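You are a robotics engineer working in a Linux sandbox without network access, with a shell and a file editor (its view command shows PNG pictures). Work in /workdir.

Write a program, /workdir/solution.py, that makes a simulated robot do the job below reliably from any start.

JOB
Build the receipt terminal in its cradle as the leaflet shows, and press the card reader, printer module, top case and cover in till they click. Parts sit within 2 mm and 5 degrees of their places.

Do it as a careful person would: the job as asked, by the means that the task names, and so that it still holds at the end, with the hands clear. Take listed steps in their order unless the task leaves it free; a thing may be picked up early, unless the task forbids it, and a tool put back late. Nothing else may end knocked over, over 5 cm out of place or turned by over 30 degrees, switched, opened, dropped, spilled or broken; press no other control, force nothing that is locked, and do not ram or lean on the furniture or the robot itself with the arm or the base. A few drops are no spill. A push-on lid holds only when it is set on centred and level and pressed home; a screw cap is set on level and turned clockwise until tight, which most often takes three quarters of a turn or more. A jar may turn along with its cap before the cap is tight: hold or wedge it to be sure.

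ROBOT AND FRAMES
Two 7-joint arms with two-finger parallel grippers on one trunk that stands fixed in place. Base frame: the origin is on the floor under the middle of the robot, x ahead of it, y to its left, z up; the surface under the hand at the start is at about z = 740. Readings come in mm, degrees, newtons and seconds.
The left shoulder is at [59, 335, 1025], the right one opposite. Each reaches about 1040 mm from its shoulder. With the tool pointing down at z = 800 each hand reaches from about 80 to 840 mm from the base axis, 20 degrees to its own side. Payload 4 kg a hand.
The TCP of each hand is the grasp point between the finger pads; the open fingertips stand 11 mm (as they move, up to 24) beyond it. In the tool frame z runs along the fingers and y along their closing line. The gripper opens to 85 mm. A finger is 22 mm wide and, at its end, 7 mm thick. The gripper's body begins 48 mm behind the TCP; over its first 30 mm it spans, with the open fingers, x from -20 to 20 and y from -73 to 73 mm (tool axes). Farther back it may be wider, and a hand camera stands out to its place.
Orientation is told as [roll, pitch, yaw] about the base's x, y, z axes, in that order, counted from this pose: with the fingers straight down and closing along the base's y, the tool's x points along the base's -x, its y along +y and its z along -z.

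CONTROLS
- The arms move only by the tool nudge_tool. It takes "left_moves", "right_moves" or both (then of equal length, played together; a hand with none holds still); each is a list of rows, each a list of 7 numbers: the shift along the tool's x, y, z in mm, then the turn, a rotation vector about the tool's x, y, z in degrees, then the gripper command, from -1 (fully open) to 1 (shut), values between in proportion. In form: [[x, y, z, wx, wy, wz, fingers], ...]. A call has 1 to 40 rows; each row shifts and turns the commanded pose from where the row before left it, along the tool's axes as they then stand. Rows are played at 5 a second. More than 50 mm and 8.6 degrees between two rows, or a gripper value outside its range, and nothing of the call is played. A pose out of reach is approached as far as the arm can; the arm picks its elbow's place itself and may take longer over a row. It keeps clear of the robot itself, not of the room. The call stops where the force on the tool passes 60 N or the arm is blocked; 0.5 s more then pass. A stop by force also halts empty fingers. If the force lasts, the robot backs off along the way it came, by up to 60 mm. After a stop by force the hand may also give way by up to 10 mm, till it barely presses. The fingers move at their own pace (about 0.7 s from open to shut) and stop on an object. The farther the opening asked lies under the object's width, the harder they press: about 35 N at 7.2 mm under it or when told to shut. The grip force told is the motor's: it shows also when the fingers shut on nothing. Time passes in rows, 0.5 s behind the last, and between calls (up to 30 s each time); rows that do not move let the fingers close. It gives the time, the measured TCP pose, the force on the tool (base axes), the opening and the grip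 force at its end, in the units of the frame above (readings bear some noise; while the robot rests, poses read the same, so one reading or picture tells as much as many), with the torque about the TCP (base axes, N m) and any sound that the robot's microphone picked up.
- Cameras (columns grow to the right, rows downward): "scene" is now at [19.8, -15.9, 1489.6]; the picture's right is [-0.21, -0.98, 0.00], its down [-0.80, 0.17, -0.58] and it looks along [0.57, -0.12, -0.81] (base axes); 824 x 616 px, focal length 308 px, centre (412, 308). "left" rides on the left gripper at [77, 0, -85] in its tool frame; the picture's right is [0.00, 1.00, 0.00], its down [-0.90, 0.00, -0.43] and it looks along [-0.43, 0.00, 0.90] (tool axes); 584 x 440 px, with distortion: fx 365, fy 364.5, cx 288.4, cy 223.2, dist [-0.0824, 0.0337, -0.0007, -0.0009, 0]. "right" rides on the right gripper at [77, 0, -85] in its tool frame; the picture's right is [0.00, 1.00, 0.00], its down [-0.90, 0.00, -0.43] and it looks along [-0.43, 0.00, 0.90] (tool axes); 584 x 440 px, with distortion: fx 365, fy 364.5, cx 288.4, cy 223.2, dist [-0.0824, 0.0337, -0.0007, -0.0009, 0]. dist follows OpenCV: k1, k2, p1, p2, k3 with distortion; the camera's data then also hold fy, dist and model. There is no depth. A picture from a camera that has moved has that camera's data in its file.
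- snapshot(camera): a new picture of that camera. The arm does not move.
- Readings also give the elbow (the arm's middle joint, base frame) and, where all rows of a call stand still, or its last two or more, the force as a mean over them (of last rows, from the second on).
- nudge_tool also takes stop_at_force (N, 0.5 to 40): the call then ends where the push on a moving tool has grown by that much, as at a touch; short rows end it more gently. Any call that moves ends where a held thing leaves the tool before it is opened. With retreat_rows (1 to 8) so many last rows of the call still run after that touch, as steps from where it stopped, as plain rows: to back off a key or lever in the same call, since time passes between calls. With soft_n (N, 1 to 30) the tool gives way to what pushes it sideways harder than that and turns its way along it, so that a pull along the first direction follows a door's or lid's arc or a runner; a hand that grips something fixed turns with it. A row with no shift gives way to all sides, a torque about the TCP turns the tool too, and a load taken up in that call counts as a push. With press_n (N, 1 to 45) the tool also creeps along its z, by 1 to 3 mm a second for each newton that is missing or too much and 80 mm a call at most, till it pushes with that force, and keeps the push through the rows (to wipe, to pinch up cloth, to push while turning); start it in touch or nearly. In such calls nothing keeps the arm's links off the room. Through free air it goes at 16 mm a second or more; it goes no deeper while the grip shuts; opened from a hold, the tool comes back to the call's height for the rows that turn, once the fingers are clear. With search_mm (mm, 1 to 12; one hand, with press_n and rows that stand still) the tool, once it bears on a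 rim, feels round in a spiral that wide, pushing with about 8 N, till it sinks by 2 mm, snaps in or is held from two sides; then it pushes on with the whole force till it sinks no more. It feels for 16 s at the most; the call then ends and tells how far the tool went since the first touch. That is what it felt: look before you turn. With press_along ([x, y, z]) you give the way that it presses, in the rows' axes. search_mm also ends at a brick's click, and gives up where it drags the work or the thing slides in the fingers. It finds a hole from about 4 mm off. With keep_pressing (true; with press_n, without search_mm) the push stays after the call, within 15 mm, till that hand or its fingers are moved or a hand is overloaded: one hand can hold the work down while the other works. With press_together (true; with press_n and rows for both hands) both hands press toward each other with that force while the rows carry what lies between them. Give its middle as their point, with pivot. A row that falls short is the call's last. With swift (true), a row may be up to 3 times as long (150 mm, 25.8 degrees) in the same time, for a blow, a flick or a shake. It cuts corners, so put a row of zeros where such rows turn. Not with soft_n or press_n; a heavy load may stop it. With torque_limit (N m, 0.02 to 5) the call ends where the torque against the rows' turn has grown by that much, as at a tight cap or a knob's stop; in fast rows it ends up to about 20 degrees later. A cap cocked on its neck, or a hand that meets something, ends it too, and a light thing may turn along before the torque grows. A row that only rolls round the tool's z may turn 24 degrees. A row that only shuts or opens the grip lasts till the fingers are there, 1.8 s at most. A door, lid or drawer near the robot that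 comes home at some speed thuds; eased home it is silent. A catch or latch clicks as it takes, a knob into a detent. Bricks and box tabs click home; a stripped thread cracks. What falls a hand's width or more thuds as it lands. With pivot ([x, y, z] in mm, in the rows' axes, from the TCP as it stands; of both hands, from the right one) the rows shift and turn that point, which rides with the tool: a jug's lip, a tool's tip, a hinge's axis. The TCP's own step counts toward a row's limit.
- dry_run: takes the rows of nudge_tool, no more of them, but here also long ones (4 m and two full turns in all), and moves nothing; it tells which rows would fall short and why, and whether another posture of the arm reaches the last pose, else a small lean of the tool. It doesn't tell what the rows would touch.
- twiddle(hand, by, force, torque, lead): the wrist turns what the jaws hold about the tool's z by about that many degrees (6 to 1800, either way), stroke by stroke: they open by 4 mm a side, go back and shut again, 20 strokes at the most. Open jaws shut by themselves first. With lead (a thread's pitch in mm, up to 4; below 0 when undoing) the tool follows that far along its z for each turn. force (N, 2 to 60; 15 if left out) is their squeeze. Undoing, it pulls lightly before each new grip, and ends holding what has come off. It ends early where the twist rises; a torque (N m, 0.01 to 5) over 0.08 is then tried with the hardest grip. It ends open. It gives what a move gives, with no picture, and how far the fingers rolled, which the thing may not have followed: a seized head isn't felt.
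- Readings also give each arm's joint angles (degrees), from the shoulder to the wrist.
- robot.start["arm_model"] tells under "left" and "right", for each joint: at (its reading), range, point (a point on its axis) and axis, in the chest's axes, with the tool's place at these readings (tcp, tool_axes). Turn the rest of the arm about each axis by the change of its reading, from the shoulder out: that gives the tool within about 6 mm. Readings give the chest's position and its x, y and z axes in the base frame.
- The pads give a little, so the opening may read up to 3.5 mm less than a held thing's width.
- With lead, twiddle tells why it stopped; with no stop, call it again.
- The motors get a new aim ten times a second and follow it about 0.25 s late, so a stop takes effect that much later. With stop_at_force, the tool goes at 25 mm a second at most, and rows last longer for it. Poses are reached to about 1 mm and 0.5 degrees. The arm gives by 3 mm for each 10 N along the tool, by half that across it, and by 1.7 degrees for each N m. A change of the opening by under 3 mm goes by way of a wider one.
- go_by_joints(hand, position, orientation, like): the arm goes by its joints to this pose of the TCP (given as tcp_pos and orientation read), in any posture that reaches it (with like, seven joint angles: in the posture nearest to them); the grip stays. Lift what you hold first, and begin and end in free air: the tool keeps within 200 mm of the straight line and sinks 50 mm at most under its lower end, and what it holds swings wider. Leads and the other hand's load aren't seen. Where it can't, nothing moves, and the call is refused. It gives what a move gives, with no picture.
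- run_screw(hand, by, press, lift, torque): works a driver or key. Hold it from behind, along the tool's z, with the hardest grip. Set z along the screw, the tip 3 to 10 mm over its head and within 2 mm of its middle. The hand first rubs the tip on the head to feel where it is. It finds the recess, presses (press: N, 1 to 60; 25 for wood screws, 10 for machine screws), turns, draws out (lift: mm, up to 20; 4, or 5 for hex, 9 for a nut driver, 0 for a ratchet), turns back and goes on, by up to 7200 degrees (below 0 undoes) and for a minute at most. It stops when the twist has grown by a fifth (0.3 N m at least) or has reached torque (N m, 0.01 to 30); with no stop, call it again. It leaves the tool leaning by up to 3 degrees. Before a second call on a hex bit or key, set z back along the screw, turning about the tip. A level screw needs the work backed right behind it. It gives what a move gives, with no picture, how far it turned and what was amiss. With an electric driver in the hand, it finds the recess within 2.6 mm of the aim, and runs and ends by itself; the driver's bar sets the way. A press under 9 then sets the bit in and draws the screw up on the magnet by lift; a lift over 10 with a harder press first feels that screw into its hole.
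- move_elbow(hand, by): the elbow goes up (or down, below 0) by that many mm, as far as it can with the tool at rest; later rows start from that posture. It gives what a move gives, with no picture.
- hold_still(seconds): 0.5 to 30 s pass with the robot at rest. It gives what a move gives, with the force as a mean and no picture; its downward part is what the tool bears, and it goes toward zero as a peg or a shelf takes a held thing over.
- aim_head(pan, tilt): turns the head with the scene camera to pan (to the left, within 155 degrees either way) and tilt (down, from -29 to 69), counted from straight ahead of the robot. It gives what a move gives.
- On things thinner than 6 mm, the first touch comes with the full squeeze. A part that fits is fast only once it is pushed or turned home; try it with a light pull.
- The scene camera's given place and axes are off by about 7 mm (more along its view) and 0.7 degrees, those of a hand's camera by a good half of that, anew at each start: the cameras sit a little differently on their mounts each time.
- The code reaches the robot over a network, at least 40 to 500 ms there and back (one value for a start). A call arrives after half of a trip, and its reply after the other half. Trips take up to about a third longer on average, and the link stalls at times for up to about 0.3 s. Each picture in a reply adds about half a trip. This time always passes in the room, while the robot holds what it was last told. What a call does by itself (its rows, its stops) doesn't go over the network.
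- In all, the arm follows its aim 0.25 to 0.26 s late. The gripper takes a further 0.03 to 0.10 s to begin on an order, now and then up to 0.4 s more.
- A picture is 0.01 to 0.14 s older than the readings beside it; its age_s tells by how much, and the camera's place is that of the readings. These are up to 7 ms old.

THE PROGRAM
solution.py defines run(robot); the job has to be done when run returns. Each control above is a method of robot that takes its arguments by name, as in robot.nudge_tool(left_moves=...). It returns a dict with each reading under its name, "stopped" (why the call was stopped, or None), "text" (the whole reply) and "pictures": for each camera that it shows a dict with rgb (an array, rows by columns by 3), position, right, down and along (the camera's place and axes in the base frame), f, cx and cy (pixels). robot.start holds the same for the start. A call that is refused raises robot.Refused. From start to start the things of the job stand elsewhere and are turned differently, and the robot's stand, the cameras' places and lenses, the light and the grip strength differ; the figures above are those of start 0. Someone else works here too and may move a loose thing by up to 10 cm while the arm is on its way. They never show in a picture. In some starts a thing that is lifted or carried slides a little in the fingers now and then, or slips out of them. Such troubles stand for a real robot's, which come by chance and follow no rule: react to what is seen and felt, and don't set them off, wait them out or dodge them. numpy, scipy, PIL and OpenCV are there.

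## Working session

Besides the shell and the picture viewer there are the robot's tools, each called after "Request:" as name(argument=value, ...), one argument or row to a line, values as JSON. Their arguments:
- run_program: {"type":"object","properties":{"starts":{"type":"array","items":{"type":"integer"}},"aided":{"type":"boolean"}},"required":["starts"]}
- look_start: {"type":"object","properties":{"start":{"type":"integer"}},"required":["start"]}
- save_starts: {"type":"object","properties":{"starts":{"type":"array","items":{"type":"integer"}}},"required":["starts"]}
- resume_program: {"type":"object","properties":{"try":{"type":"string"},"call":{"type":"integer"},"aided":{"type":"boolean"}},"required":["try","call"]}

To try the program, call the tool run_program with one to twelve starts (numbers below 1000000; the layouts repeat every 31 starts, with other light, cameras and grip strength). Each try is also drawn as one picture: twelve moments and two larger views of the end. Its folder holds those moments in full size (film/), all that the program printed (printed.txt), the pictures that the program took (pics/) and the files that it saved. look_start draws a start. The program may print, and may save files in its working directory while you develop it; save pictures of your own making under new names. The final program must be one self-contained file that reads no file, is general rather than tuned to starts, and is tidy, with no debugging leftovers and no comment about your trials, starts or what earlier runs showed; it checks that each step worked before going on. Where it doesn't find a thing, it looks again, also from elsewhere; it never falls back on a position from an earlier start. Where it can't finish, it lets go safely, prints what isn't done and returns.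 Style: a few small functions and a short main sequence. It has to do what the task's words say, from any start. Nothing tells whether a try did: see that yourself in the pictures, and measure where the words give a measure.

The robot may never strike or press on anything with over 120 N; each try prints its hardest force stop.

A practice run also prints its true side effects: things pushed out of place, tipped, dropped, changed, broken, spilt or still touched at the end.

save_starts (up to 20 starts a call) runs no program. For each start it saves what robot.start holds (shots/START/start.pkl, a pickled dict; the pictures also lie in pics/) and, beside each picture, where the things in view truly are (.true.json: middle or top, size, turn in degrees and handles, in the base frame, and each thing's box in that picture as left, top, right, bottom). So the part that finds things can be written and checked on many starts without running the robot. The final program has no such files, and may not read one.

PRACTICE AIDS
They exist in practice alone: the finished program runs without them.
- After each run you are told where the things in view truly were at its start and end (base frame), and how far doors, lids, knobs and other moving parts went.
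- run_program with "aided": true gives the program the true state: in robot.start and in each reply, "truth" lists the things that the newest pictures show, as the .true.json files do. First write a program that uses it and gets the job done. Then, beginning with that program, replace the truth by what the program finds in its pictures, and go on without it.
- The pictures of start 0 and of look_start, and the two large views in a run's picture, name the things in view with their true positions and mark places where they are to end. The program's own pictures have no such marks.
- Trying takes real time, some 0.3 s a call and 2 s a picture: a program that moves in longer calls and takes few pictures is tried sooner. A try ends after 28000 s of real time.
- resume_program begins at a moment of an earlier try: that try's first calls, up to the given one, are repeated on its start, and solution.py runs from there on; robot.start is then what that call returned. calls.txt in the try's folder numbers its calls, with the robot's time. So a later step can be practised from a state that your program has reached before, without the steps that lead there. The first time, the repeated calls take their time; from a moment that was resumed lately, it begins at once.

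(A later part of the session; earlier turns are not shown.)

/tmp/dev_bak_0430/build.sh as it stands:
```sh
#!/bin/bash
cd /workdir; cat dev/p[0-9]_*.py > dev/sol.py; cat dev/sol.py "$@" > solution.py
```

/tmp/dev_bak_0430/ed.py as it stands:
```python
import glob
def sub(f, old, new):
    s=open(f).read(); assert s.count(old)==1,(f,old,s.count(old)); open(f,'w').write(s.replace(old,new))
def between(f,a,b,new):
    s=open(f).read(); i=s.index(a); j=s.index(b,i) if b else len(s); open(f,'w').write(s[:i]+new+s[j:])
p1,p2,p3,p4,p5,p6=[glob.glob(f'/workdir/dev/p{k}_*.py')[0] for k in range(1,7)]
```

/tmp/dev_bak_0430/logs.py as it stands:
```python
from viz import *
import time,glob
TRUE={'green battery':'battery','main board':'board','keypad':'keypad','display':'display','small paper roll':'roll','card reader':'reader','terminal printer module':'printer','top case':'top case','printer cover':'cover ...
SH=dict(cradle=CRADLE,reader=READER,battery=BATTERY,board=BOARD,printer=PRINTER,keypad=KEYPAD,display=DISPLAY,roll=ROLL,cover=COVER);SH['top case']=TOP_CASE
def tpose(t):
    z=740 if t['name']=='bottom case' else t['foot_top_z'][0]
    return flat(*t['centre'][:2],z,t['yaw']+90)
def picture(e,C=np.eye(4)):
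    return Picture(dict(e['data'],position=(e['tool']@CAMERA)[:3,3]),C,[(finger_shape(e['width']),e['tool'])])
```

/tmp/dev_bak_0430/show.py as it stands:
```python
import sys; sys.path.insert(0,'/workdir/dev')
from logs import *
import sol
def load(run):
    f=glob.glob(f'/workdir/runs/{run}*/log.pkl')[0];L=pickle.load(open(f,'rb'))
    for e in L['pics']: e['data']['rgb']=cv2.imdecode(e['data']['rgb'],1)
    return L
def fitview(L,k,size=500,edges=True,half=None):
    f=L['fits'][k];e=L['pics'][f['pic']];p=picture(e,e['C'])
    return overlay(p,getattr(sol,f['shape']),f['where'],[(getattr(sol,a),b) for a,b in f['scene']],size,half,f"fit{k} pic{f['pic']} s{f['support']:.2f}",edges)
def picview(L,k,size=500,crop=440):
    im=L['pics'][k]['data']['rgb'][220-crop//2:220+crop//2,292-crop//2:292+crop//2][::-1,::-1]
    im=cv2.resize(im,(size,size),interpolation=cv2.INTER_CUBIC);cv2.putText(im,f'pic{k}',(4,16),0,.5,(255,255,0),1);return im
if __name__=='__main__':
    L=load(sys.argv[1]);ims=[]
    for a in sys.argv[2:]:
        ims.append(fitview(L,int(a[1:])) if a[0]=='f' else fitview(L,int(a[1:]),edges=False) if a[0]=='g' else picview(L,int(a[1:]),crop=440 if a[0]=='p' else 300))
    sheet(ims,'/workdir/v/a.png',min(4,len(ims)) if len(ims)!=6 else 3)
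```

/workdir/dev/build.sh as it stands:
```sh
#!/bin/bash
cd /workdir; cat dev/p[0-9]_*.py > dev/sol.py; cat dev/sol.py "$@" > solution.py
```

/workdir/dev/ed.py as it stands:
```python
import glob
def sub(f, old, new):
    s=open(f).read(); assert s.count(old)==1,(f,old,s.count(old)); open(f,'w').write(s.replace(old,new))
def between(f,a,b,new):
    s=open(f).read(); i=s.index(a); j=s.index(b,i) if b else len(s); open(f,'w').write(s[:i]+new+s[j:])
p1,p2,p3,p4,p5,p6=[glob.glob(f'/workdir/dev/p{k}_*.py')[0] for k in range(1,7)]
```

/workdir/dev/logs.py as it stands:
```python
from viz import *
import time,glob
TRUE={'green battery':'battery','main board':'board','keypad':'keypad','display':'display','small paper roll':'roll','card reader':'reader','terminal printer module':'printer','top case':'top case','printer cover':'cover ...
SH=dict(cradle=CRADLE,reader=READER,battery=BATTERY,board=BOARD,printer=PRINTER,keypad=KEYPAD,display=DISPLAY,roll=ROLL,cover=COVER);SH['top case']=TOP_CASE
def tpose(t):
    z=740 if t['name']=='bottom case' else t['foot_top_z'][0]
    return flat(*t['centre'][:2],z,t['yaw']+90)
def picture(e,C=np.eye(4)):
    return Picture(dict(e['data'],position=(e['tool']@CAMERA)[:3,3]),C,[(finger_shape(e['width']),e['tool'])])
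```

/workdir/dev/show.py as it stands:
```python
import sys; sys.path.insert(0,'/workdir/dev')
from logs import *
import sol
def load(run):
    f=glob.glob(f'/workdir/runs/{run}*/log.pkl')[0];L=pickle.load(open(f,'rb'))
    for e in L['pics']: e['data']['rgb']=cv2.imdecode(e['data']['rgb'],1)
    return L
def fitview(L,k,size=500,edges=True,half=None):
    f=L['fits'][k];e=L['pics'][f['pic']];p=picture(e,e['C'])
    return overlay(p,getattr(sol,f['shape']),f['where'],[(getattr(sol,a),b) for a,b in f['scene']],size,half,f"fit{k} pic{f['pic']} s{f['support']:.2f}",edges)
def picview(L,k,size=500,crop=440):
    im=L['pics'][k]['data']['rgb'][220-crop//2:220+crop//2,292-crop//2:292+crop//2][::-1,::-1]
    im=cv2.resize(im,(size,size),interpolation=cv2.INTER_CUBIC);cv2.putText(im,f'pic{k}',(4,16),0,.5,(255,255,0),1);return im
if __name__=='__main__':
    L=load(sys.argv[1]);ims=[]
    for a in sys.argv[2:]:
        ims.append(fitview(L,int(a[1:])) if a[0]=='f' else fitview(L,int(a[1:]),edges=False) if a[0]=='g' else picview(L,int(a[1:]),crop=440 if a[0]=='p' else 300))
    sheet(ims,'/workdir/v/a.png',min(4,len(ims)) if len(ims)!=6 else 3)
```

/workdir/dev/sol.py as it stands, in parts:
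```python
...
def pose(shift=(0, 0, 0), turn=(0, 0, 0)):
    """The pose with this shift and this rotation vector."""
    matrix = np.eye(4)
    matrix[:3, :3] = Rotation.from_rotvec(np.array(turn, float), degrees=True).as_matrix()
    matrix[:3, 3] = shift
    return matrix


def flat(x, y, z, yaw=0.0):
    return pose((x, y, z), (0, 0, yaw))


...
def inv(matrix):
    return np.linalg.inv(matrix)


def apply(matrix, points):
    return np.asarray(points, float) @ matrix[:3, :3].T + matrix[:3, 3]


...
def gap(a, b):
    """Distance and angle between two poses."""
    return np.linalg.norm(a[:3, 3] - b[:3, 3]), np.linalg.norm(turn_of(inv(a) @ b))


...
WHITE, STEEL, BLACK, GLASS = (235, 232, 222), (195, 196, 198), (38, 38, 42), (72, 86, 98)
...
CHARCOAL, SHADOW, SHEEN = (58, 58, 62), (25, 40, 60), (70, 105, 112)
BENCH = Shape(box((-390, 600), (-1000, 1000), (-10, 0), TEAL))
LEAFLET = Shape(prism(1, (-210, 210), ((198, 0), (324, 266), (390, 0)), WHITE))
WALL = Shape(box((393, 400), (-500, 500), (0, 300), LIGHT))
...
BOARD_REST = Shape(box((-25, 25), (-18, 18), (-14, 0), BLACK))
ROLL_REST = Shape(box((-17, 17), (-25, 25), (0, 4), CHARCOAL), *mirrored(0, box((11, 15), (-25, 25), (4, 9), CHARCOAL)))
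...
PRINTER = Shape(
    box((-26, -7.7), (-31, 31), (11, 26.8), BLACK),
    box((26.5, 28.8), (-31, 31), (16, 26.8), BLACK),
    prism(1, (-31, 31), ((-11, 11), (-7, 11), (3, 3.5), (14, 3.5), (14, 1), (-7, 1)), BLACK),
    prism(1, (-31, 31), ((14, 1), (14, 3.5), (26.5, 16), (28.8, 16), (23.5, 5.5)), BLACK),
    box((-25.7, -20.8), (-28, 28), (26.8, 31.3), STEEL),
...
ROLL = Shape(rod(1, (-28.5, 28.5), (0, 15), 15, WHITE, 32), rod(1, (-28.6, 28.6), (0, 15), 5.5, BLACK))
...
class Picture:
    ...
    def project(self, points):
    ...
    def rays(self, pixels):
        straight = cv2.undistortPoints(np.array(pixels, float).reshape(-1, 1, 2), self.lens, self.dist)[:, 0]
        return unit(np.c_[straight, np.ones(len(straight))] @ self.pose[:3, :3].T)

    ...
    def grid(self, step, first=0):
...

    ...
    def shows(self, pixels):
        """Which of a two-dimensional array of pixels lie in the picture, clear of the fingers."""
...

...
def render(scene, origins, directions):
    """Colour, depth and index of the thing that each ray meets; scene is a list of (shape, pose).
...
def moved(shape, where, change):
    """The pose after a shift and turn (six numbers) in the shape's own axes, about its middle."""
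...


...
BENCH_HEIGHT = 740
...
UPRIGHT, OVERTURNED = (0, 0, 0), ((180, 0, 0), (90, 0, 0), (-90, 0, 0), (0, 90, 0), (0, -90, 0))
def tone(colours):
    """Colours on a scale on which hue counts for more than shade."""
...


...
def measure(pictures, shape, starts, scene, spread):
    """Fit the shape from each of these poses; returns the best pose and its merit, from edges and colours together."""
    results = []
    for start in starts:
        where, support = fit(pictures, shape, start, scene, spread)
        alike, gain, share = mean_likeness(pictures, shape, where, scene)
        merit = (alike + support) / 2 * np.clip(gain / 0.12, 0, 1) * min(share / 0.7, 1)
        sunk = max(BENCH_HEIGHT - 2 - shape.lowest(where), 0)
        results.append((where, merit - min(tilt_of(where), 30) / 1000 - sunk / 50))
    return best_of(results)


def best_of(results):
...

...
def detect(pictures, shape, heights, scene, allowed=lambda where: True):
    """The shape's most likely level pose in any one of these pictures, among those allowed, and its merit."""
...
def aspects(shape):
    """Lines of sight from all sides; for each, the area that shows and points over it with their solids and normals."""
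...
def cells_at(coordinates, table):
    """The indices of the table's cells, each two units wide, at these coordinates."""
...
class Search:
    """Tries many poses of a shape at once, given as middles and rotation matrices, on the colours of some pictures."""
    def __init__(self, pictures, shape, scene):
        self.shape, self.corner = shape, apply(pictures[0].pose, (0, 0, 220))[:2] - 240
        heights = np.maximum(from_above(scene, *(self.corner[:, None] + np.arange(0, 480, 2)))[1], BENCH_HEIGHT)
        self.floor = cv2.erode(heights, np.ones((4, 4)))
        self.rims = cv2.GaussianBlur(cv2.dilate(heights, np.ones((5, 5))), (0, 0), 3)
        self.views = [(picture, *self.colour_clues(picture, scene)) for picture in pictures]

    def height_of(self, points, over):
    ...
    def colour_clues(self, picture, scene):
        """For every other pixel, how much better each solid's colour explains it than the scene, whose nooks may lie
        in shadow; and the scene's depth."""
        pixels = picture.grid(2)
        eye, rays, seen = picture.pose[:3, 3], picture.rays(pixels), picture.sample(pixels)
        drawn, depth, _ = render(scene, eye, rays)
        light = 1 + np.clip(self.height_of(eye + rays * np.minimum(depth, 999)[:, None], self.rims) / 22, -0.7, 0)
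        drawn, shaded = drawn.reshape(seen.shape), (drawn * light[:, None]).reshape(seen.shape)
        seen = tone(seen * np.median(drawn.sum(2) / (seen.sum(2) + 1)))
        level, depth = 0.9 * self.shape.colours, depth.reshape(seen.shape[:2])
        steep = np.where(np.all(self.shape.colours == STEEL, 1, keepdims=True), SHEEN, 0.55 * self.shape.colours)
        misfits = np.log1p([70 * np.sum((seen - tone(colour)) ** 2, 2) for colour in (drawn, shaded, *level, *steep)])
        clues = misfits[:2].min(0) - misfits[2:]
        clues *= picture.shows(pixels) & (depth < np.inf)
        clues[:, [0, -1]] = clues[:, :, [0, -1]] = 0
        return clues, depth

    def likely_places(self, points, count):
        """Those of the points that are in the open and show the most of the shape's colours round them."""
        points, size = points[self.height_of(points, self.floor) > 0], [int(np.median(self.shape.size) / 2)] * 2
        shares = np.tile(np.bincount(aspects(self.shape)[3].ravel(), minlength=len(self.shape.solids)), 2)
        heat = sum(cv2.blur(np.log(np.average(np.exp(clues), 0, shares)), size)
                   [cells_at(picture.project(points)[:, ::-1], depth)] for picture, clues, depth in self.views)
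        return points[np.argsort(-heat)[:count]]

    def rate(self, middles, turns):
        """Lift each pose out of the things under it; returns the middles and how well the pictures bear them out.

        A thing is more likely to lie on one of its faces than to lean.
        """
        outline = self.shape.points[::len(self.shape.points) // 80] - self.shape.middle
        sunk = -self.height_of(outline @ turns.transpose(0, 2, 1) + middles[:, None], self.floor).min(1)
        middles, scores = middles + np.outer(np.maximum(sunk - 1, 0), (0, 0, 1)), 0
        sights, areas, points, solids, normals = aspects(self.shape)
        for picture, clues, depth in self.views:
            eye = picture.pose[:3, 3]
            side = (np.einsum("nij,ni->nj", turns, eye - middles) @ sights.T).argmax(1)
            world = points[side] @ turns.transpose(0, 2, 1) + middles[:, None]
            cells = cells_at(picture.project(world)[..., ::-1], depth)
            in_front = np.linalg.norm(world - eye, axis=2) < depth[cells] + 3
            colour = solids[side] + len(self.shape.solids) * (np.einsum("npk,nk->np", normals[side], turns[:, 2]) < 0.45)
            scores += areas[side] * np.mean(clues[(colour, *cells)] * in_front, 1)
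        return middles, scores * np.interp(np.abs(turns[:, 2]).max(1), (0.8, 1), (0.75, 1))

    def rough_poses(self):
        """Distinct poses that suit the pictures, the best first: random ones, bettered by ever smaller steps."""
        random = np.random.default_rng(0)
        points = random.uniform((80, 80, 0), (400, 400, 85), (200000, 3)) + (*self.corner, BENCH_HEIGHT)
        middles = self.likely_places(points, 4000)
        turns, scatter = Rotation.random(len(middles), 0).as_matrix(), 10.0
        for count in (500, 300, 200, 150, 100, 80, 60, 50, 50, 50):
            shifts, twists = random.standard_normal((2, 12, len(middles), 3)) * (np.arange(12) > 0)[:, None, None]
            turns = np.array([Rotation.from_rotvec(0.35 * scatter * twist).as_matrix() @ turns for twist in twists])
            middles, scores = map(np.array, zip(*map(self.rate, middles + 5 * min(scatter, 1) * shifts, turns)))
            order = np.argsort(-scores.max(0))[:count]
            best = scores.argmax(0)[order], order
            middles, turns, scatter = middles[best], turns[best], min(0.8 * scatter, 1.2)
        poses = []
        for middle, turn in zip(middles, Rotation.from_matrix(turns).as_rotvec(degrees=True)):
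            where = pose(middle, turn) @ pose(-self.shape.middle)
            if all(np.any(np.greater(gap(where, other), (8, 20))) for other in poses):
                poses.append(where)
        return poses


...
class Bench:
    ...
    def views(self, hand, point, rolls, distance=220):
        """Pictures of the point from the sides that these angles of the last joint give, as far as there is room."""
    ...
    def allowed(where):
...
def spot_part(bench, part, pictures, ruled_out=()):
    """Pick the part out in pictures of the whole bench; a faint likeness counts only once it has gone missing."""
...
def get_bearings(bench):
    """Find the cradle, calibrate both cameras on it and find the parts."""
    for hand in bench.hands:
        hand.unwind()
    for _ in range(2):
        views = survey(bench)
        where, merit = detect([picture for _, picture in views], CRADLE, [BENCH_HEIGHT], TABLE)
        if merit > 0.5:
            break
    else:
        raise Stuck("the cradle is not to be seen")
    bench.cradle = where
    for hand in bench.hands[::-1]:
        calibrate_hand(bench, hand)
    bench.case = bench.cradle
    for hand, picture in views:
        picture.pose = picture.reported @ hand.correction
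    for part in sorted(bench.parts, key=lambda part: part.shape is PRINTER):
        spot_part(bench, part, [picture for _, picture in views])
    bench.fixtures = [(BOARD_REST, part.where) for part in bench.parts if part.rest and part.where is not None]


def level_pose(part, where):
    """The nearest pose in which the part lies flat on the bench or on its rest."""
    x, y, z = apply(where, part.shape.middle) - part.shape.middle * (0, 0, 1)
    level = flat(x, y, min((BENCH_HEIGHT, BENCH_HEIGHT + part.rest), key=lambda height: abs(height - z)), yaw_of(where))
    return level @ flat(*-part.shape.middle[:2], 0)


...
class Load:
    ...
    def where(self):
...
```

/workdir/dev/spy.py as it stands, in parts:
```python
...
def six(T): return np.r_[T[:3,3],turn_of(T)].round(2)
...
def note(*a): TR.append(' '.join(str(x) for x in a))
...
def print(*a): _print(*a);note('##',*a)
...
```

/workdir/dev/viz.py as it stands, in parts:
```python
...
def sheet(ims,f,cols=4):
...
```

```bash
cd /workdir && cat > dev/t_rough.py <<'P'
import sys,os; os.environ['OMP_NUM_THREADS']='1';os.environ['OPENBLAS_NUM_THREADS']='1';sys.path.insert(0,'/workdir/dev')
from show import *
from multiprocessing import Pool
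cv2.setNumThreads(1)
C=pickle.load(open('/workdir/dev/askew_cases.pkl','rb'))
def setup(c):
    f=c['f'];scene=[(getattr(sol,a),b) for a,b in f['scene']];sh=getattr(sol,f['shape'])
    scene=[(BENCH,scene[1][1])]+[s for s in scene[1:] if s[0] not in(LEAFLET,WALL)]+[(LEAFLET,scene[1][1]),(WALL,scene[1][1])]
    return [picture(e,e['C']) for e in c['es']],sh,scene
def truth(c):
    P,sh,scene=setup(c)
    st=[pose(c['t'])@flat(0,0,0,y)@pose(turn=t)@pose(-sh.middle) for t in (UPRIGHT,*OVERTURNED) for y in range(0,360,30)]
    r=[measure(P[:4],sh,[s],scene,(3,3,3,10,10,10)) for s in st];W=best_of(r)[0]
    return measure(P,sh,[W],scene,(2,2,2,4,4,4))
def one(c):
    P,sh,scene=setup(c);t=time.time();S=Search(P,sh,scene);R=S.rough_poses();t=time.time()-t
    sc=lambda W:S.rate(apply(W,sh.middle)[None],W[None,:3,:3])[1][0]
    W=c['W'];d=[(np.linalg.norm(apply(r,sh.middle)-apply(W,sh.middle)),min(gap(r,W@pose(turn=f))[1] for f in (UPRIGHT,*180*np.eye(3))) if sh is not ROLL else np.degrees(np.arccos(abs(r[:3,1]@W[:3,1])))) for r in R]
    ok=[i for i,(a,b) in enumerate(d) if a<8 and b<22]
    return f"{c['name']} {c['f']['shape'][:4]} {t:.0f}s n{len(R)} rank {ok[:3]} true {sc(W):.0f} best {sc(R[0]):.0f} m{c['m']:.2f}"
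if __name__=='__main__':
    sel=[c for c in C if (len(sys.argv)<2 or c['name'] in sys.argv[1:] or c['f']['shape'] in sys.argv[1:])]
    todo=[c for c in sel if 'W' not in c]
    for c,(W,m) in zip(todo,Pool(2).map(truth,todo)): c['W'],c['m']=W,m
    pickle.dump(C,open('/workdir/dev/askew_cases.pkl','wb'))
    for t in Pool(2).imap(one,[c for c in sel if c['m']>.24]): print(t,flush=True)
P
python - <<'P'
import pickle
C=pickle.load(open('/workdir/dev/askew_cases.pkl','rb'))
drop=('14.11:2','14.11:4','14.6:6','14.6:7','15.18:2','15.18:4','15.18:11','15.6:10','15.18:9','15.6:7','15.6:8','15.6:12','15.18:5','29.75:2')
pickle.dump(C,open('/tmp/all_cases.pkl','wb'))
C=[c for c in C if c['name'] not in drop];print(len(C));pickle.dump(C,open('/workdir/dev/askew_cases.pkl','wb'))
P
time python dev/t_rough.py READER
```

```text
31
14.11:0 READ 15s n19 rank [] true 1818 best 532 m0.85
14.6:0 READ 15s n45 rank [] true 1541 best 118 m0.82
15.11:0 READ 14s n5 rank [0, 2] true 1602 best 1708 m0.80
15.18:0 READ 13s n15 rank [] true 1494 best 628 m0.88
15.6:0 READ 14s n24 rank [0, 7] true 1423 best 1064 m0.61
15.9:0 READ 13s n7 rank [0, 1, 2] true 1668 best 2010 m0.59
29.75:0 READ 14s n10 rank [4, 8] true 1627 best 1872 m0.64
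30.76:2 READ 12s n15 rank [0, 2, 3] true 2011 best 1977 m0.83
30.78:1 READ 11s n7 rank [5] true 1915 best 2067 m0.76
30.80:0 READ 14s n10 rank [] true 1367 best 2072 m0.33
30.76:1 READ 13s n10 rank [9] true 2600 best 3341 m0.63
30.78:0 READ 12s n12 rank [] true 2774 best 3318 m0.62
30.82:0 READ 11s n7 rank [0, 1, 3] true 1237 best 1538 m0.58
30.82:1 READ 9s n3 rank [0, 1, 2] true 2847 best 2763 m0.74
real	4m53.345s
user	8m45.386s
sys	0m24.004s
```

```bash
cd /workdir && PYTHONPATH=dev python - <<'P'
from ed import *
sub(p4,'''        shares = np.tile(np.bincount(aspects(self.shape)[3].ravel(), minlength=len(self.shape.solids)), 2)
''','''        shares = np.bincount(aspects(self.shape)[3].ravel(), minlength=2 * len(self.shape.solids))
''')
sub(p4,'''            order = np.argsort(-scores.max(0))[:count]
            best = scores.argmax(0)[order], order
            middles, turns, scatter = middles[best], turns[best], min(0.8 * scatter, 1.2)
''','''            order = np.argsort(-scores.max(0))
            middles, turns = (a[scores.argmax(0)[order], order] for a in (middles, turns))
            kinds = np.c_[middles // 25, np.round(turns[:, 2]), np.round(turns[:, 0])]
            kept = np.sort(np.unique(kinds, axis=0, return_index=True)[1])[:count]
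            middles, turns, scatter = middles[kept], turns[kept], min(0.8 * scatter, 1.2)
''')
P
bash dev/build.sh dev/spy.py; time python dev/t_rough.py READER
```

```text
14.11:0 READ 12s n39 rank [0] true 1818 best 1578 m0.85
14.6:0 READ 13s n45 rank [0] true 1541 best 1239 m0.82
15.11:0 READ 13s n37 rank [0, 1] true 1602 best 1546 m0.80
15.18:0 READ 13s n40 rank [0] true 1494 best 1331 m0.88
15.6:0 READ 14s n45 rank [] true 1423 best 1103 m0.61
15.9:0 READ 16s n37 rank [0, 1, 2] true 1668 best 1860 m0.59
29.75:0 READ 14s n44 rank [0] true 1627 best 1794 m0.64
30.76:2 READ 12s n44 rank [0, 1] true 2011 best 1587 m0.83
30.78:1 READ 11s n37 rank [3, 8] true 1915 best 1931 m0.76
30.80:0 READ 11s n40 rank [5] true 1367 best 2022 m0.33
30.76:1 READ 12s n26 rank [] true 2600 best 3354 m0.63
30.78:0 READ 11s n27 rank [] true 2774 best 3178 m0.62
30.82:0 READ 12s n43 rank [0, 1] true 1237 best 1542 m0.58
30.82:1 READ 10s n44 rank [0, 1, 2] true 2847 best 2534 m0.74
real	1m29.049s
user	2m29.141s
sys	0m22.832s
```

```bash
cd /workdir && PYTHONPATH=dev python - <<'P'
from ed import *
between(p4,'        drawn, shaded = drawn.reshape','        clues *= ','''        drawn, light = drawn.reshape(seen.shape), light.reshape(*seen.shape[:2], 1)
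        seen = tone(seen * np.median(drawn.sum(2) / (seen.sum(2) + 1)))
        level, depth = 0.9 * self.shape.colours, depth.reshape(seen.shape[:2])
        steep = np.where(np.all(self.shape.colours == STEEL, 1, keepdims=True), SHEEN, 0.55 * self.shape.colours)
        colours = (*(drawn * light ** power for power in (0, 0.5, 1, 1.5)), *level, *steep)
        misfits = np.log1p([70 * np.sum((seen - tone(colour)) ** 2, 2) for colour in colours])
        clues = misfits[:4].min(0) - misfits[4:]
''')
P
bash dev/build.sh dev/spy.py; time python dev/t_rough.py READER; cat > /tmp/e.py <<'P'
import sys; sys.path.insert(0,'/workdir/dev')
from t_rough import *
ims=[]
for c in C:
  if c['name'] in('30.76:1','30.78:0','30.80:0'):
    P,sh,scene=setup(c);S=Search(P,sh,scene)
    for p,cl,d in S.views[:2]:
        m=(p.project(c['t'])/2).astype(int);w=np.s_[max(m[1]-50,0):m[1]+50,max(m[0]-50,0):m[0]+50]
        g=p.grid(2);dr,dp,_=render(scene,p.pose[:3,3],p.rays(g))
        li=1+np.clip(S.height_of(p.pose[:3,3]+p.rays(g)*np.minimum(dp,999)[:,None],S.rims)/22,-.7,0)
        for a in (p.rgb[::2,::2],(dr*li[:,None]).reshape(p.rgb[::2,::2].shape),np.dstack([128+50*cl[3]]*3)):
            ims.append(cv2.resize(a[w].clip(0,255).astype(np.uint8),(300,300)))
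sheet(ims,'/workdir/v/a.png',6)
P
python /tmp/e.py
```

```text
14.11:0 READ 12s n42 rank [0] true 1772 best 1733 m0.85
14.6:0 READ 13s n46 rank [0] true 1472 best 1363 m0.82
15.11:0 READ 11s n39 rank [0, 1, 3] true 1492 best 1471 m0.80
15.18:0 READ 11s n42 rank [0] true 1450 best 1412 m0.88
15.6:0 READ 12s n48 rank [0, 4] true 1329 best 941 m0.61
15.9:0 READ 11s n39 rank [0, 1] true 1383 best 1420 m0.59
29.75:0 READ 12s n43 rank [3, 5] true 1398 best 1552 m0.64
30.76:2 READ 11s n46 rank [0, 1] true 2011 best 1536 m0.83
30.78:1 READ 10s n35 rank [4, 9] true 1915 best 1861 m0.76
30.80:0 READ 13s n45 rank [] true 952 best 1628 m0.33
30.76:1 READ 13s n32 rank [4] true 2399 best 2957 m0.63
30.78:0 READ 13s n46 rank [2] true 2505 best 2872 m0.62
30.82:0 READ 12s n44 rank [0, 1] true 969 best 1147 m0.58
30.82:1 READ 10s n46 rank [0, 1, 3] true 2847 best 2073 m0.74
real	1m25.692s
user	2m23.584s
sys	0m21.390s
```

View /workdir/v/a.png

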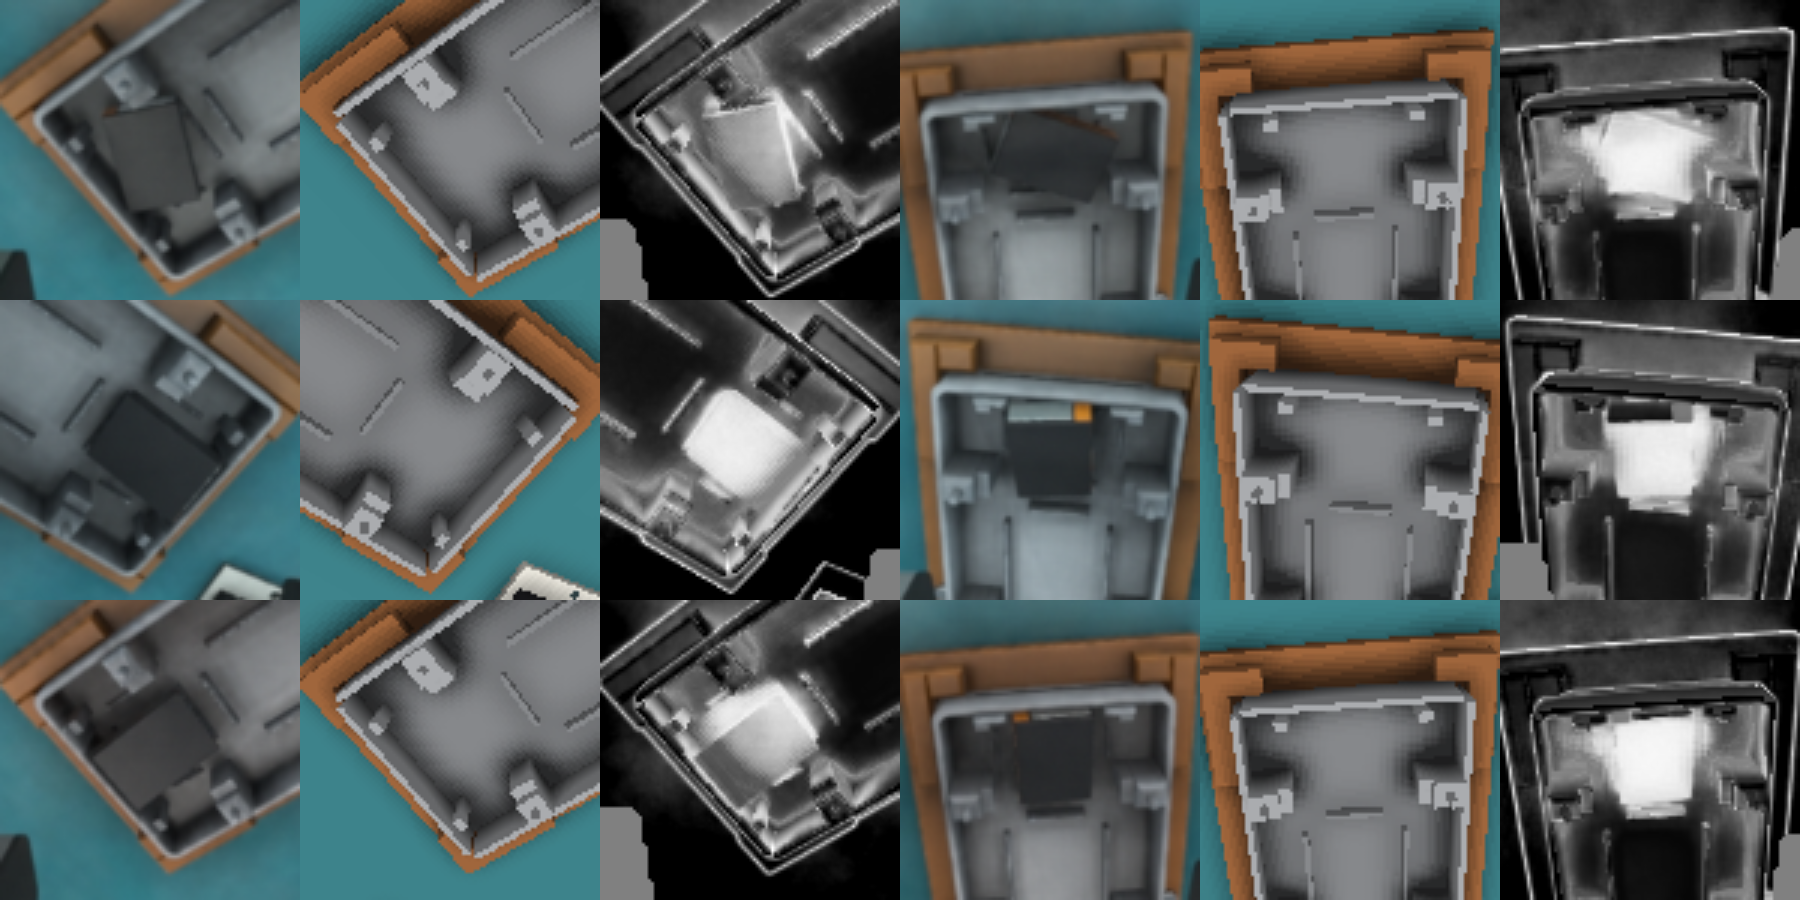

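```bash
cd /workdir && PYTHONPATH=dev python - <<'P'
from ed import *
sub(p4,'np.clip(gain / 0.12, 0, 1)','np.clip(gain / 0.06, 0, 1)')
sub(p4,'(0, 0), 3)\n        self.views','(0, 0), 4)\n        self.views')
between(p5,'    for part in sorted(bench.parts, key=lambda part: part.shape is PRINTER)','def level_pose','''    pictures = [picture for _, picture in views]
    for part in sorted(bench.parts, key=lambda part: part.shape is PRINTER):
        spot_part(bench, part, pictures)
    bench.fixtures = [(BOARD_REST, part.where) for part in bench.parts if part.rest and part.where is not None]
    where, merit = detect(pictures, ROLL_REST, [BENCH_HEIGHT], bench.scene())
    note("roll rest", six(inv(bench.cradle) @ where), round(merit, 2))
    bench.fixtures += [(ROLL_REST, where)] * int(merit > 0.6)


''')
P
bash dev/build.sh dev/spy.py; time python dev/t_askew.py; ls dev; sed -n 1,40p dev/t_survey.py 2>/dev/null
```

```text
14.11:0 READE vis4 19s m 0.85 d 0.5 up [0.01 0.01 1.  ]
14.11:1 BATTE vis4 23s m 0.70 d 0.5 up [ 0.05 -0.99  0.15]
14.6:0 READE vis4 16s m 0.22 d 161.3 up [ 0.87 -0.09 -0.49]
15.11:0 READE vis4 20s m 0.80 d 1.2 up [-0.34  0.92 -0.21]
15.18:0 READE vis4 24s m 0.72 d 2.1 up [0.09 0.01 1.  ]
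15.18:1 BATTE vis4 20s m 0.84 d 0.8 up [-0.12  0.01  0.99]
15.18:3 BOARD vis4 23s m 0.73 d 1.0 up [0.05 0.   1.  ]
15.18:6 PRINT vis4 34s m 0.74 d 1.7 up [0.37 0.63 0.68]
15.18:7 KEYPA vis4 18s m 0.83 d 0.6 up [ 0.01 -0.1   0.99]
15.18:8 DISPL vis4 14s m 0.90 d 0.4 up [0.01 0.   1.  ]
15.18:10 DISPL vis3 15s m 0.92 d 0.2 up [-0.    0.01  1.  ]
15.6:0 READE vis4 16s m 0.67 d 1.0 up [-0.74  0.16  0.66]
15.6:1 BATTE vis4 14s m 0.82 d 0.8 up [-0.12 -0.01  0.99]
15.6:2 BOARD vis4 19s m 0.78 d 1.1 up [-0.01  0.26  0.96]
15.6:3 PRINT vis4 32s m 0.75 d 0.7 up [-0.2   0.    0.98]
15.6:4 KEYPA vis4 17s m 0.80 d 0.1 up [0.04 0.08 1.  ]
15.6:5 DISPL vis4 14s m 0.85 d 0.8 up [-0.01 -0.    1.  ]
15.6:6 DISPL vis4 19s m 0.82 d 0.9 up [0.01 0.1  1.  ]
15.6:9 TOP_C vis4 35s m 0.82 d 0.4 up [0.01 0.16 0.99]
15.6:11 ROLL vis4 16s m 0.90 d 0.8 up [ 0.02  0.51 -0.86]
15.9:0 READE vis4 17s m 0.59 d 0.8 up [-0.12  0.12 -0.98]
22.69:0 PRINT vis3 16s m 0.75 d 0.8 up [-0.01  0.    1.  ]
29.75:0 READE vis1 19s m 0.64 d 0.1 up [-0.01 -0.16 -0.99]
30.75:8 DISPL vis1 24s m 0.73 d 0.9 up [-0.    0.74  0.67]
30.76:2 READE vis1 13s m 0.83 d 0.7 up [ 0.    1.   -0.01]
30.78:1 READE vis1 13s m 0.76 d 0.9 up [1.   0.01 0.01]
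30.80:0 READE vis1 19s m 0.51 d 0.3 up [ 0.01  0.01 -1.  ]
30.76:1 READE vis1 18s m 0.70 d 0.4 up [ 0.11  0.38 -0.92]
30.78:0 READE vis1 19s m 0.53 d 3.5 up [ 0.03 -0.24 -0.97]
30.82:0 READE vis1 18s m 0.60 d 0.0 up [-0.08 -0.14 -0.99]
30.82:1 READE vis1 14s m 0.74 d 0.0 up [-1. -0.  0.]
addcase.py
askew_cases.pkl
ba.py
ba18.pkl
base.py
build.sh
cam.py
data18.py
drop.py
drop_roll.py
ed.py
edges18.py
final.sh
fit18.py
intr18.py
joint18.pkl
joint18.py
lint.py
list.py
logs.py
mkresume.py
mont.py
old
p1_geometry.py
p2_vision.py
p3_motion.py
p4_find.py
p5_work.py
p6_handle.py
resume.py
show.py
showlog.py
sol.py
spy.py
sum.sh
t_aided.py
t_askew.py
t_detect.py
t_fine.py
t_hand.py
t_ncc.py
t_parts.py
t_recheck.py
t_rough.py
t_survey.py
viz.py
x_draw.py
x_grip.py
x_lean.py
x_side.py


import pickle
def run(robot):
    log=[]
    truth={t['name']:t for t in robot.start['truth']}
    hands=[Hand(robot,'left'),Hand(robot,'right')]
    def shot(h,tag):
        h.read(robot.hold_still(seconds=0.5))
        r=robot.snapshot(camera=h.side)
        for t in r.get('truth',[]): truth[t['name']]=t
        log.append(dict(tag=tag,side=h.side,data=r['pictures'][h.side],tool=h.tool,width=h.width,truth=r.get('truth')))
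        print(tag,h.side,h.tool[:3,3].round(1),np.round(gap(h.tool,h.aim),1),h.roll,np.round(h.spin_of(h.tool),0),h.reply['t'])
    hands[1].park()
    for h in hands:
        for x,y in((400,340),(620,330),(620,110),(400,110)):
            h.move(tool_pose((x,y*h.sign,1005),h.sign*(15 if y>200 else 0)));shot(h,'survey')
        c=np.array([*truth['bottom case']['centre'][:2],760.])
        for k,roll in enumerate((150,105,60,15,-30,-75,-120,-160)):
            h.move(h.viewpoint(c,(280,180)[k%2],roll));shot(h,'cal')
        b=np.array(truth['green battery']['centre'])
        if b[1]*h.sign>0:
            for roll in (-150,-60,30,120):
                h.move(h.viewpoint(b,220,roll));
                h.move(h.viewpoint(b,170,roll));shot(h,'batt')
                h.move(h.viewpoint(b,220,roll));
        h.move(raised(h.aim,60));h.park()
    pickle.dump(dict(log=log,truth=truth,start=robot.start['pictures']),open('log.pkl','wb'))
real	5m4.893s
user	8m59.282s
sys	0m53.399s
```

```bash
cd /workdir && PYTHONPATH=dev python - <<'P'
from ed import *
between(p4,'    def likely_places','    def rate','''    def likely_places(self, random):
        """Points in the open that show much of the shape's colours round them, from many columns of the space."""
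        columns = np.indices((16, 16, 1)).reshape(3, -1, 1).transpose(1, 2, 0) * 20 + (*self.corner + 80, BENCH_HEIGHT)
        points, size = columns + random.uniform(0, (20, 20, 85), (256, 800, 3)), int(np.median(self.shape.size) / 2)
        shares = np.bincount(aspects(self.shape)[3].ravel(), minlength=2 * len(self.shape.solids))
        heat = sum(cv2.blur(np.log(np.average(np.exp(clues), 0, shares)), (size, size))
                   [cells_at(picture.project(points)[..., ::-1], depth)] for picture, clues, depth in self.views)
        heat[self.height_of(points, self.floor) < 0] = -np.inf
        best = np.argsort(-heat.max(1))[:70]
        return points[best[:, None], np.argsort(-heat[best], 1)[:, :60]].reshape(-1, 3)

''')
sub(p4,'''        points = random.uniform((80, 80, 0), (400, 400, 85), (200000, 3)) + (*self.corner, BENCH_HEIGHT)
        middles = self.likely_places(points, 4000)
''','''        middles = self.likely_places(random)
''')
between(p4,'    results = []\n    for start in [where for where in Search',None,'''    results, spread = [], (3, 3, 3, 7, 7, 7)
    for start in [where for where in Search(pictures, shape, scene).rough_poses() if allowed(where)][:14]:
        results.append(measure(pictures, shape, [start], scene, spread))
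        if len(results) > 3 and best_of(results)[1] > 0.75:
            break
    for _ in range(2 * bool(results)):
        where = best_of(results)[0]
        flips = [moved(shape, where, np.r_[0, 0, 0, flip]) for flip in (UPRIGHT, *180 * np.eye(3))]
        results.append(measure(pictures, shape, flips, scene, spread))
    return best_of(results)
''')
P
bash dev/build.sh dev/spy.py; time python dev/t_askew.py
```

```text
14.11:0 READE vis4 16s m 0.85 d 0.5 up [0.01 0.01 1.  ]
14.11:1 BATTE vis4 17s m 0.70 d 0.5 up [ 0.05 -0.98  0.17]
14.6:0 READE vis4 13s m 0.18 d 167.2 up [-0.38  0.86  0.34]
15.11:0 READE vis4 16s m 0.80 d 1.2 up [-0.34  0.92 -0.21]
15.18:0 READE vis4 14s m 0.88 d 1.0 up [0.1  0.2  0.97]
15.18:1 BATTE vis4 14s m 0.84 d 0.8 up [-0.12  0.01  0.99]
15.18:3 BOARD vis4 23s m 0.73 d 1.0 up [0.05 0.   1.  ]
15.18:6 PRINT vis4 34s m 0.74 d 1.7 up [0.37 0.63 0.69]
15.18:7 KEYPA vis4 18s m 0.83 d 0.6 up [ 0.01 -0.1   0.99]
15.18:8 DISPL vis4 15s m 0.90 d 0.4 up [0.01 0.   1.  ]
15.18:10 DISPL vis3 15s m 0.92 d 0.2 up [-0.    0.01  1.  ]
15.6:0 READE vis4 17s m 0.64 d 4.6 up [-0.92  0.08  0.38]
15.6:1 BATTE vis4 16s m 0.30 d 216.5 up [ 0.5   0.87 -0.01]
15.6:2 BOARD vis4 17s m 0.78 d 1.1 up [-0.01  0.26  0.96]
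15.6:3 PRINT vis4 30s m 0.75 d 0.7 up [-0.2   0.    0.98]
15.6:4 KEYPA vis4 17s m 0.81 d 0.1 up [0.05 0.08 1.  ]
15.6:5 DISPL vis4 14s m 0.85 d 0.8 up [0.01 0.   1.  ]
15.6:6 DISPL vis4 18s m 0.82 d 0.9 up [-0.01 -0.1   1.  ]
15.6:9 TOP_C vis4 33s m 0.54 d 65.0 up [-0.01 -0.16  0.99]
15.6:11 ROLL vis4 16s m 0.90 d 0.8 up [ 0.01 -0.51 -0.86]
15.9:0 READE vis4 18s m 0.59 d 0.8 up [-0.12  0.12 -0.98]
22.69:0 PRINT vis3 17s m 0.75 d 0.7 up [-0.  0.  1.]
29.75:0 READE vis1 18s m 0.64 d 0.1 up [-0.01 -0.16 -0.99]
30.75:8 DISPL vis1 22s m 0.74 d 0.9 up [ 0.   -0.74  0.67]
30.76:2 READE vis1 12s m 0.83 d 0.7 up [ 0.    1.   -0.01]
30.78:1 READE vis1 13s m 0.76 d 0.9 up [1.   0.01 0.01]
30.80:0 READE vis1 19s m 0.51 d 0.4 up [ 0.01  0.01 -1.  ]
30.76:1 READE vis1 19s m 0.70 d 0.3 up [ 0.12  0.37 -0.92]
30.78:0 READE vis1 18s m 0.62 d 0.1 up [-0.   -0.28 -0.96]
30.82:0 READE vis1 19s m 0.59 d 0.0 up [-0.08 -0.14 -0.99]
30.82:1 READE vis1 15s m 0.74 d 0.0 up [-1. -0.  0.]
real	4m46.416s
user	8m21.909s
sys	0m56.749s
```

```bash
cd /workdir && cat > /tmp/e.py <<'P'
import sys; sys.path.insert(0,'/workdir/dev')
from t_rough import *
ims=[]
for c in C:
  if c['name'] in('14.6:0','15.6:1','15.6:9'):
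    P,sh,scene=setup(c);S=Search(P,sh,scene);size=int(np.median(sh.size)/2)
    shares=np.bincount(aspects(sh)[3].ravel(),minlength=2*len(sh.solids))
    pts=S.likely_places(np.random.default_rng(0));d=np.linalg.norm(pts-c['t'],axis=1);print(c['name'],c['t'],S.corner+240,np.sort(d)[[0,10,50]],len(P))
    for p,cl,d in S.views[:4:2]:
        h=cv2.blur(np.log(np.average(np.exp(cl),0,shares)),(size,size))
        im=p.rgb[::2,::2].clip(0,255).astype(np.uint8).copy()
        for q in p.project(pts[::5])/2: cv2.circle(im,(int(q[0]),int(q[1])),0,(255,0,0))
        cv2.circle(im,tuple(map(int,p.project(c['t'])/2)),4,(255,255,0))
        ims+=[cv2.resize(a,(480,360)) for a in (im,np.dstack([(128+80*h).clip(0,255).astype(np.uint8)]*3))]
sheet(ims,'/workdir/v/a.png',4)
P
python /tmp/e.py
```

```text
14.6:0 [617.  60. 757.] [614.35305372  55.75570399] [ 2.00815475  6.28111962 11.057088  ] 4
15.6:1 [673.  60. 764.] [672.71325156  61.80188574] [13.20085307 15.13091755 17.15602387] 4
15.6:9 [657.  49. 791.] [654.45872735  45.174518  ] [14.30770758 16.80774949 20.6630309 ] 4
```

View /workdir/v/a.png

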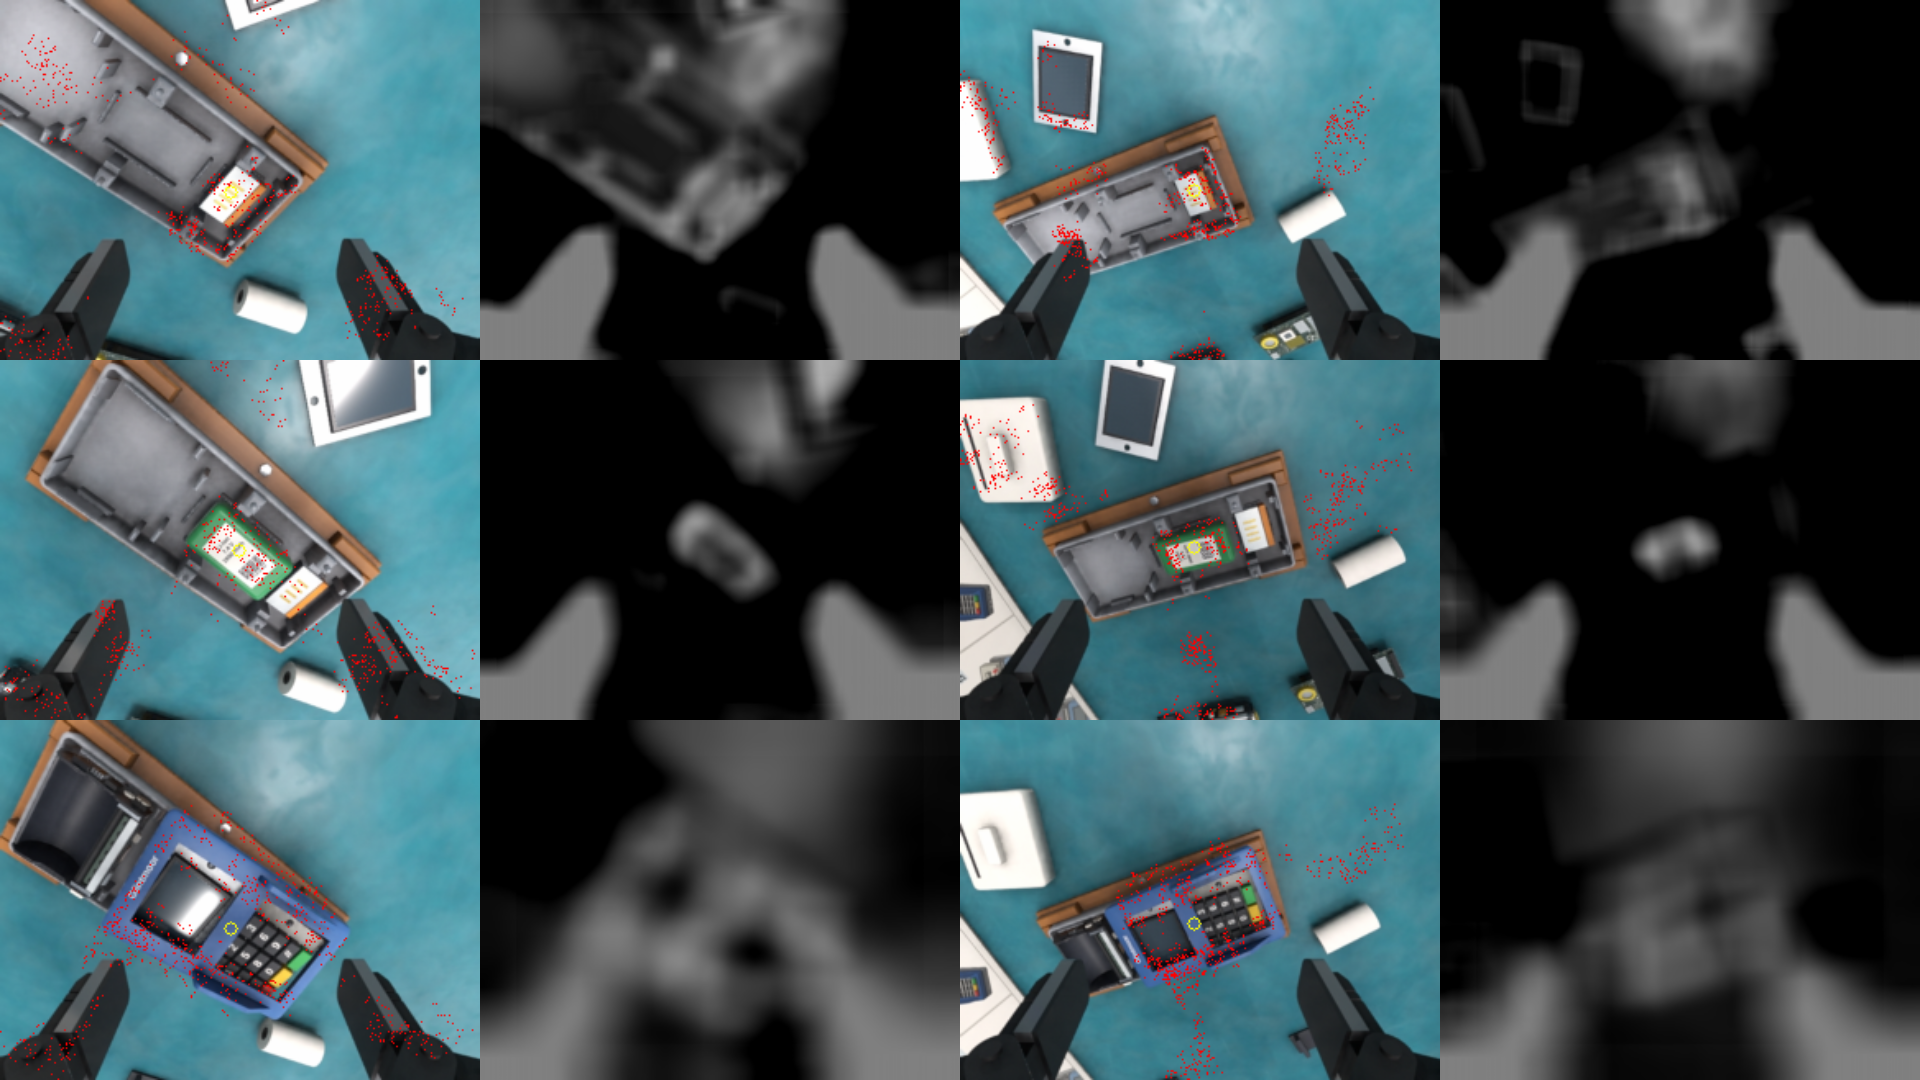

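```bash
cd /workdir && PYTHONPATH=dev python - <<'P'
from ed import *
sub(p4,'''        heat = sum(cv2.blur(np.log(np.average(np.exp(clues), 0, shares)), (size, size))
''','''        heat = sum(np.log(0.1 + cv2.blur(np.average(np.maximum(clues, 0), 0, np.sqrt(shares)), (size, size)))
''')
between(p4,'        clues = misfits[:4]','        return clues, depth','''        clues = np.where(picture.shows(pixels) & (depth < np.inf), misfits[:4].min(0) - misfits[4:], -0.4)
        clues[:, [0, -1]] = clues[:, :, [0, -1]] = -0.4
''')
P
bash dev/build.sh dev/spy.py; time python dev/t_askew.py
```

```text
14.11:0 READE vis4 26s m 0.85 d 0.6 up [0.01 0.01 1.  ]
14.11:1 BATTE vis4 30s m 0.69 d 0.4 up [ 0.05 -0.98  0.17]
14.6:0 READE vis4 21s m 0.82 d 0.9 up [0.01 0.   1.  ]
15.11:0 READE vis4 21s m 0.80 d 1.2 up [-0.34  0.92 -0.21]
15.18:0 READE vis4 19s m 0.89 d 1.0 up [0.1  0.2  0.97]
15.18:1 BATTE vis4 16s m 0.84 d 0.8 up [-0.12  0.01  0.99]
15.18:3 BOARD vis4 24s m 0.73 d 1.0 up [0.05 0.   1.  ]
15.18:6 PRINT vis4 35s m 0.74 d 1.7 up [0.37 0.63 0.69]
15.18:7 KEYPA vis4 21s m 0.83 d 0.6 up [ 0.01 -0.1   0.99]
15.18:8 DISPL vis4 18s m 0.90 d 0.4 up [-0.01 -0.    1.  ]
15.18:10 DISPL vis3 21s m 0.92 d 0.2 up [ 0.   -0.01  1.  ]
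15.6:0 READE vis4 25s m 0.67 d 1.0 up [-0.74  0.15  0.66]
15.6:1 BATTE vis4 18s m 0.82 d 0.7 up [-0.12 -0.01  0.99]
15.6:2 BOARD vis4 22s m 0.78 d 1.1 up [-0.01  0.26  0.97]
15.6:3 PRINT vis4 37s m 0.75 d 0.7 up [-0.2   0.    0.98]
15.6:4 KEYPA vis4 23s m 0.80 d 0.1 up [0.05 0.08 1.  ]
15.6:5 DISPL vis4 17s m 0.85 d 0.8 up [0.01 0.   1.  ]
15.6:6 DISPL vis4 22s m 0.82 d 0.9 up [0.01 0.1  1.  ]
15.6:9 TOP_C vis4 52s m 0.82 d 0.4 up [0.01 0.16 0.99]
15.6:11 ROLL vis4 20s m 0.89 d 0.8 up [-0.04  0.51 -0.86]
15.9:0 READE vis4 20s m 0.59 d 0.9 up [-0.11  0.12 -0.99]
22.69:0 PRINT vis3 17s m 0.75 d 0.8 up [-0.01  0.    1.  ]
29.75:0 READE vis1 17s m 0.43 d 12.4 up [-0.01  0.18 -0.98]
30.75:8 DISPL vis1 26s m 0.73 d 0.9 up [ 0.   -0.74  0.67]
30.76:2 READE vis1 13s m 0.83 d 0.7 up [ 0.    1.   -0.01]
30.78:1 READE vis1 14s m 0.76 d 0.9 up [1.   0.   0.01]
30.80:0 READE vis1 26s m 0.51 d 0.3 up [ 0.01  0.01 -1.  ]
30.76:1 READE vis1 24s m 0.63 d 3.0 up [ 0.12  0.41 -0.91]
30.78:0 READE vis1 26s m 0.62 d 0.1 up [-0.   -0.28 -0.96]
30.82:0 READE vis1 26s m 0.59 d 0.0 up [-0.08 -0.14 -0.99]
30.82:1 READE vis1 20s m 0.74 d 0.2 up [-1.    0.    0.01]
real	6m10.929s
user	10m50.892s
sys	0m59.211s
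```

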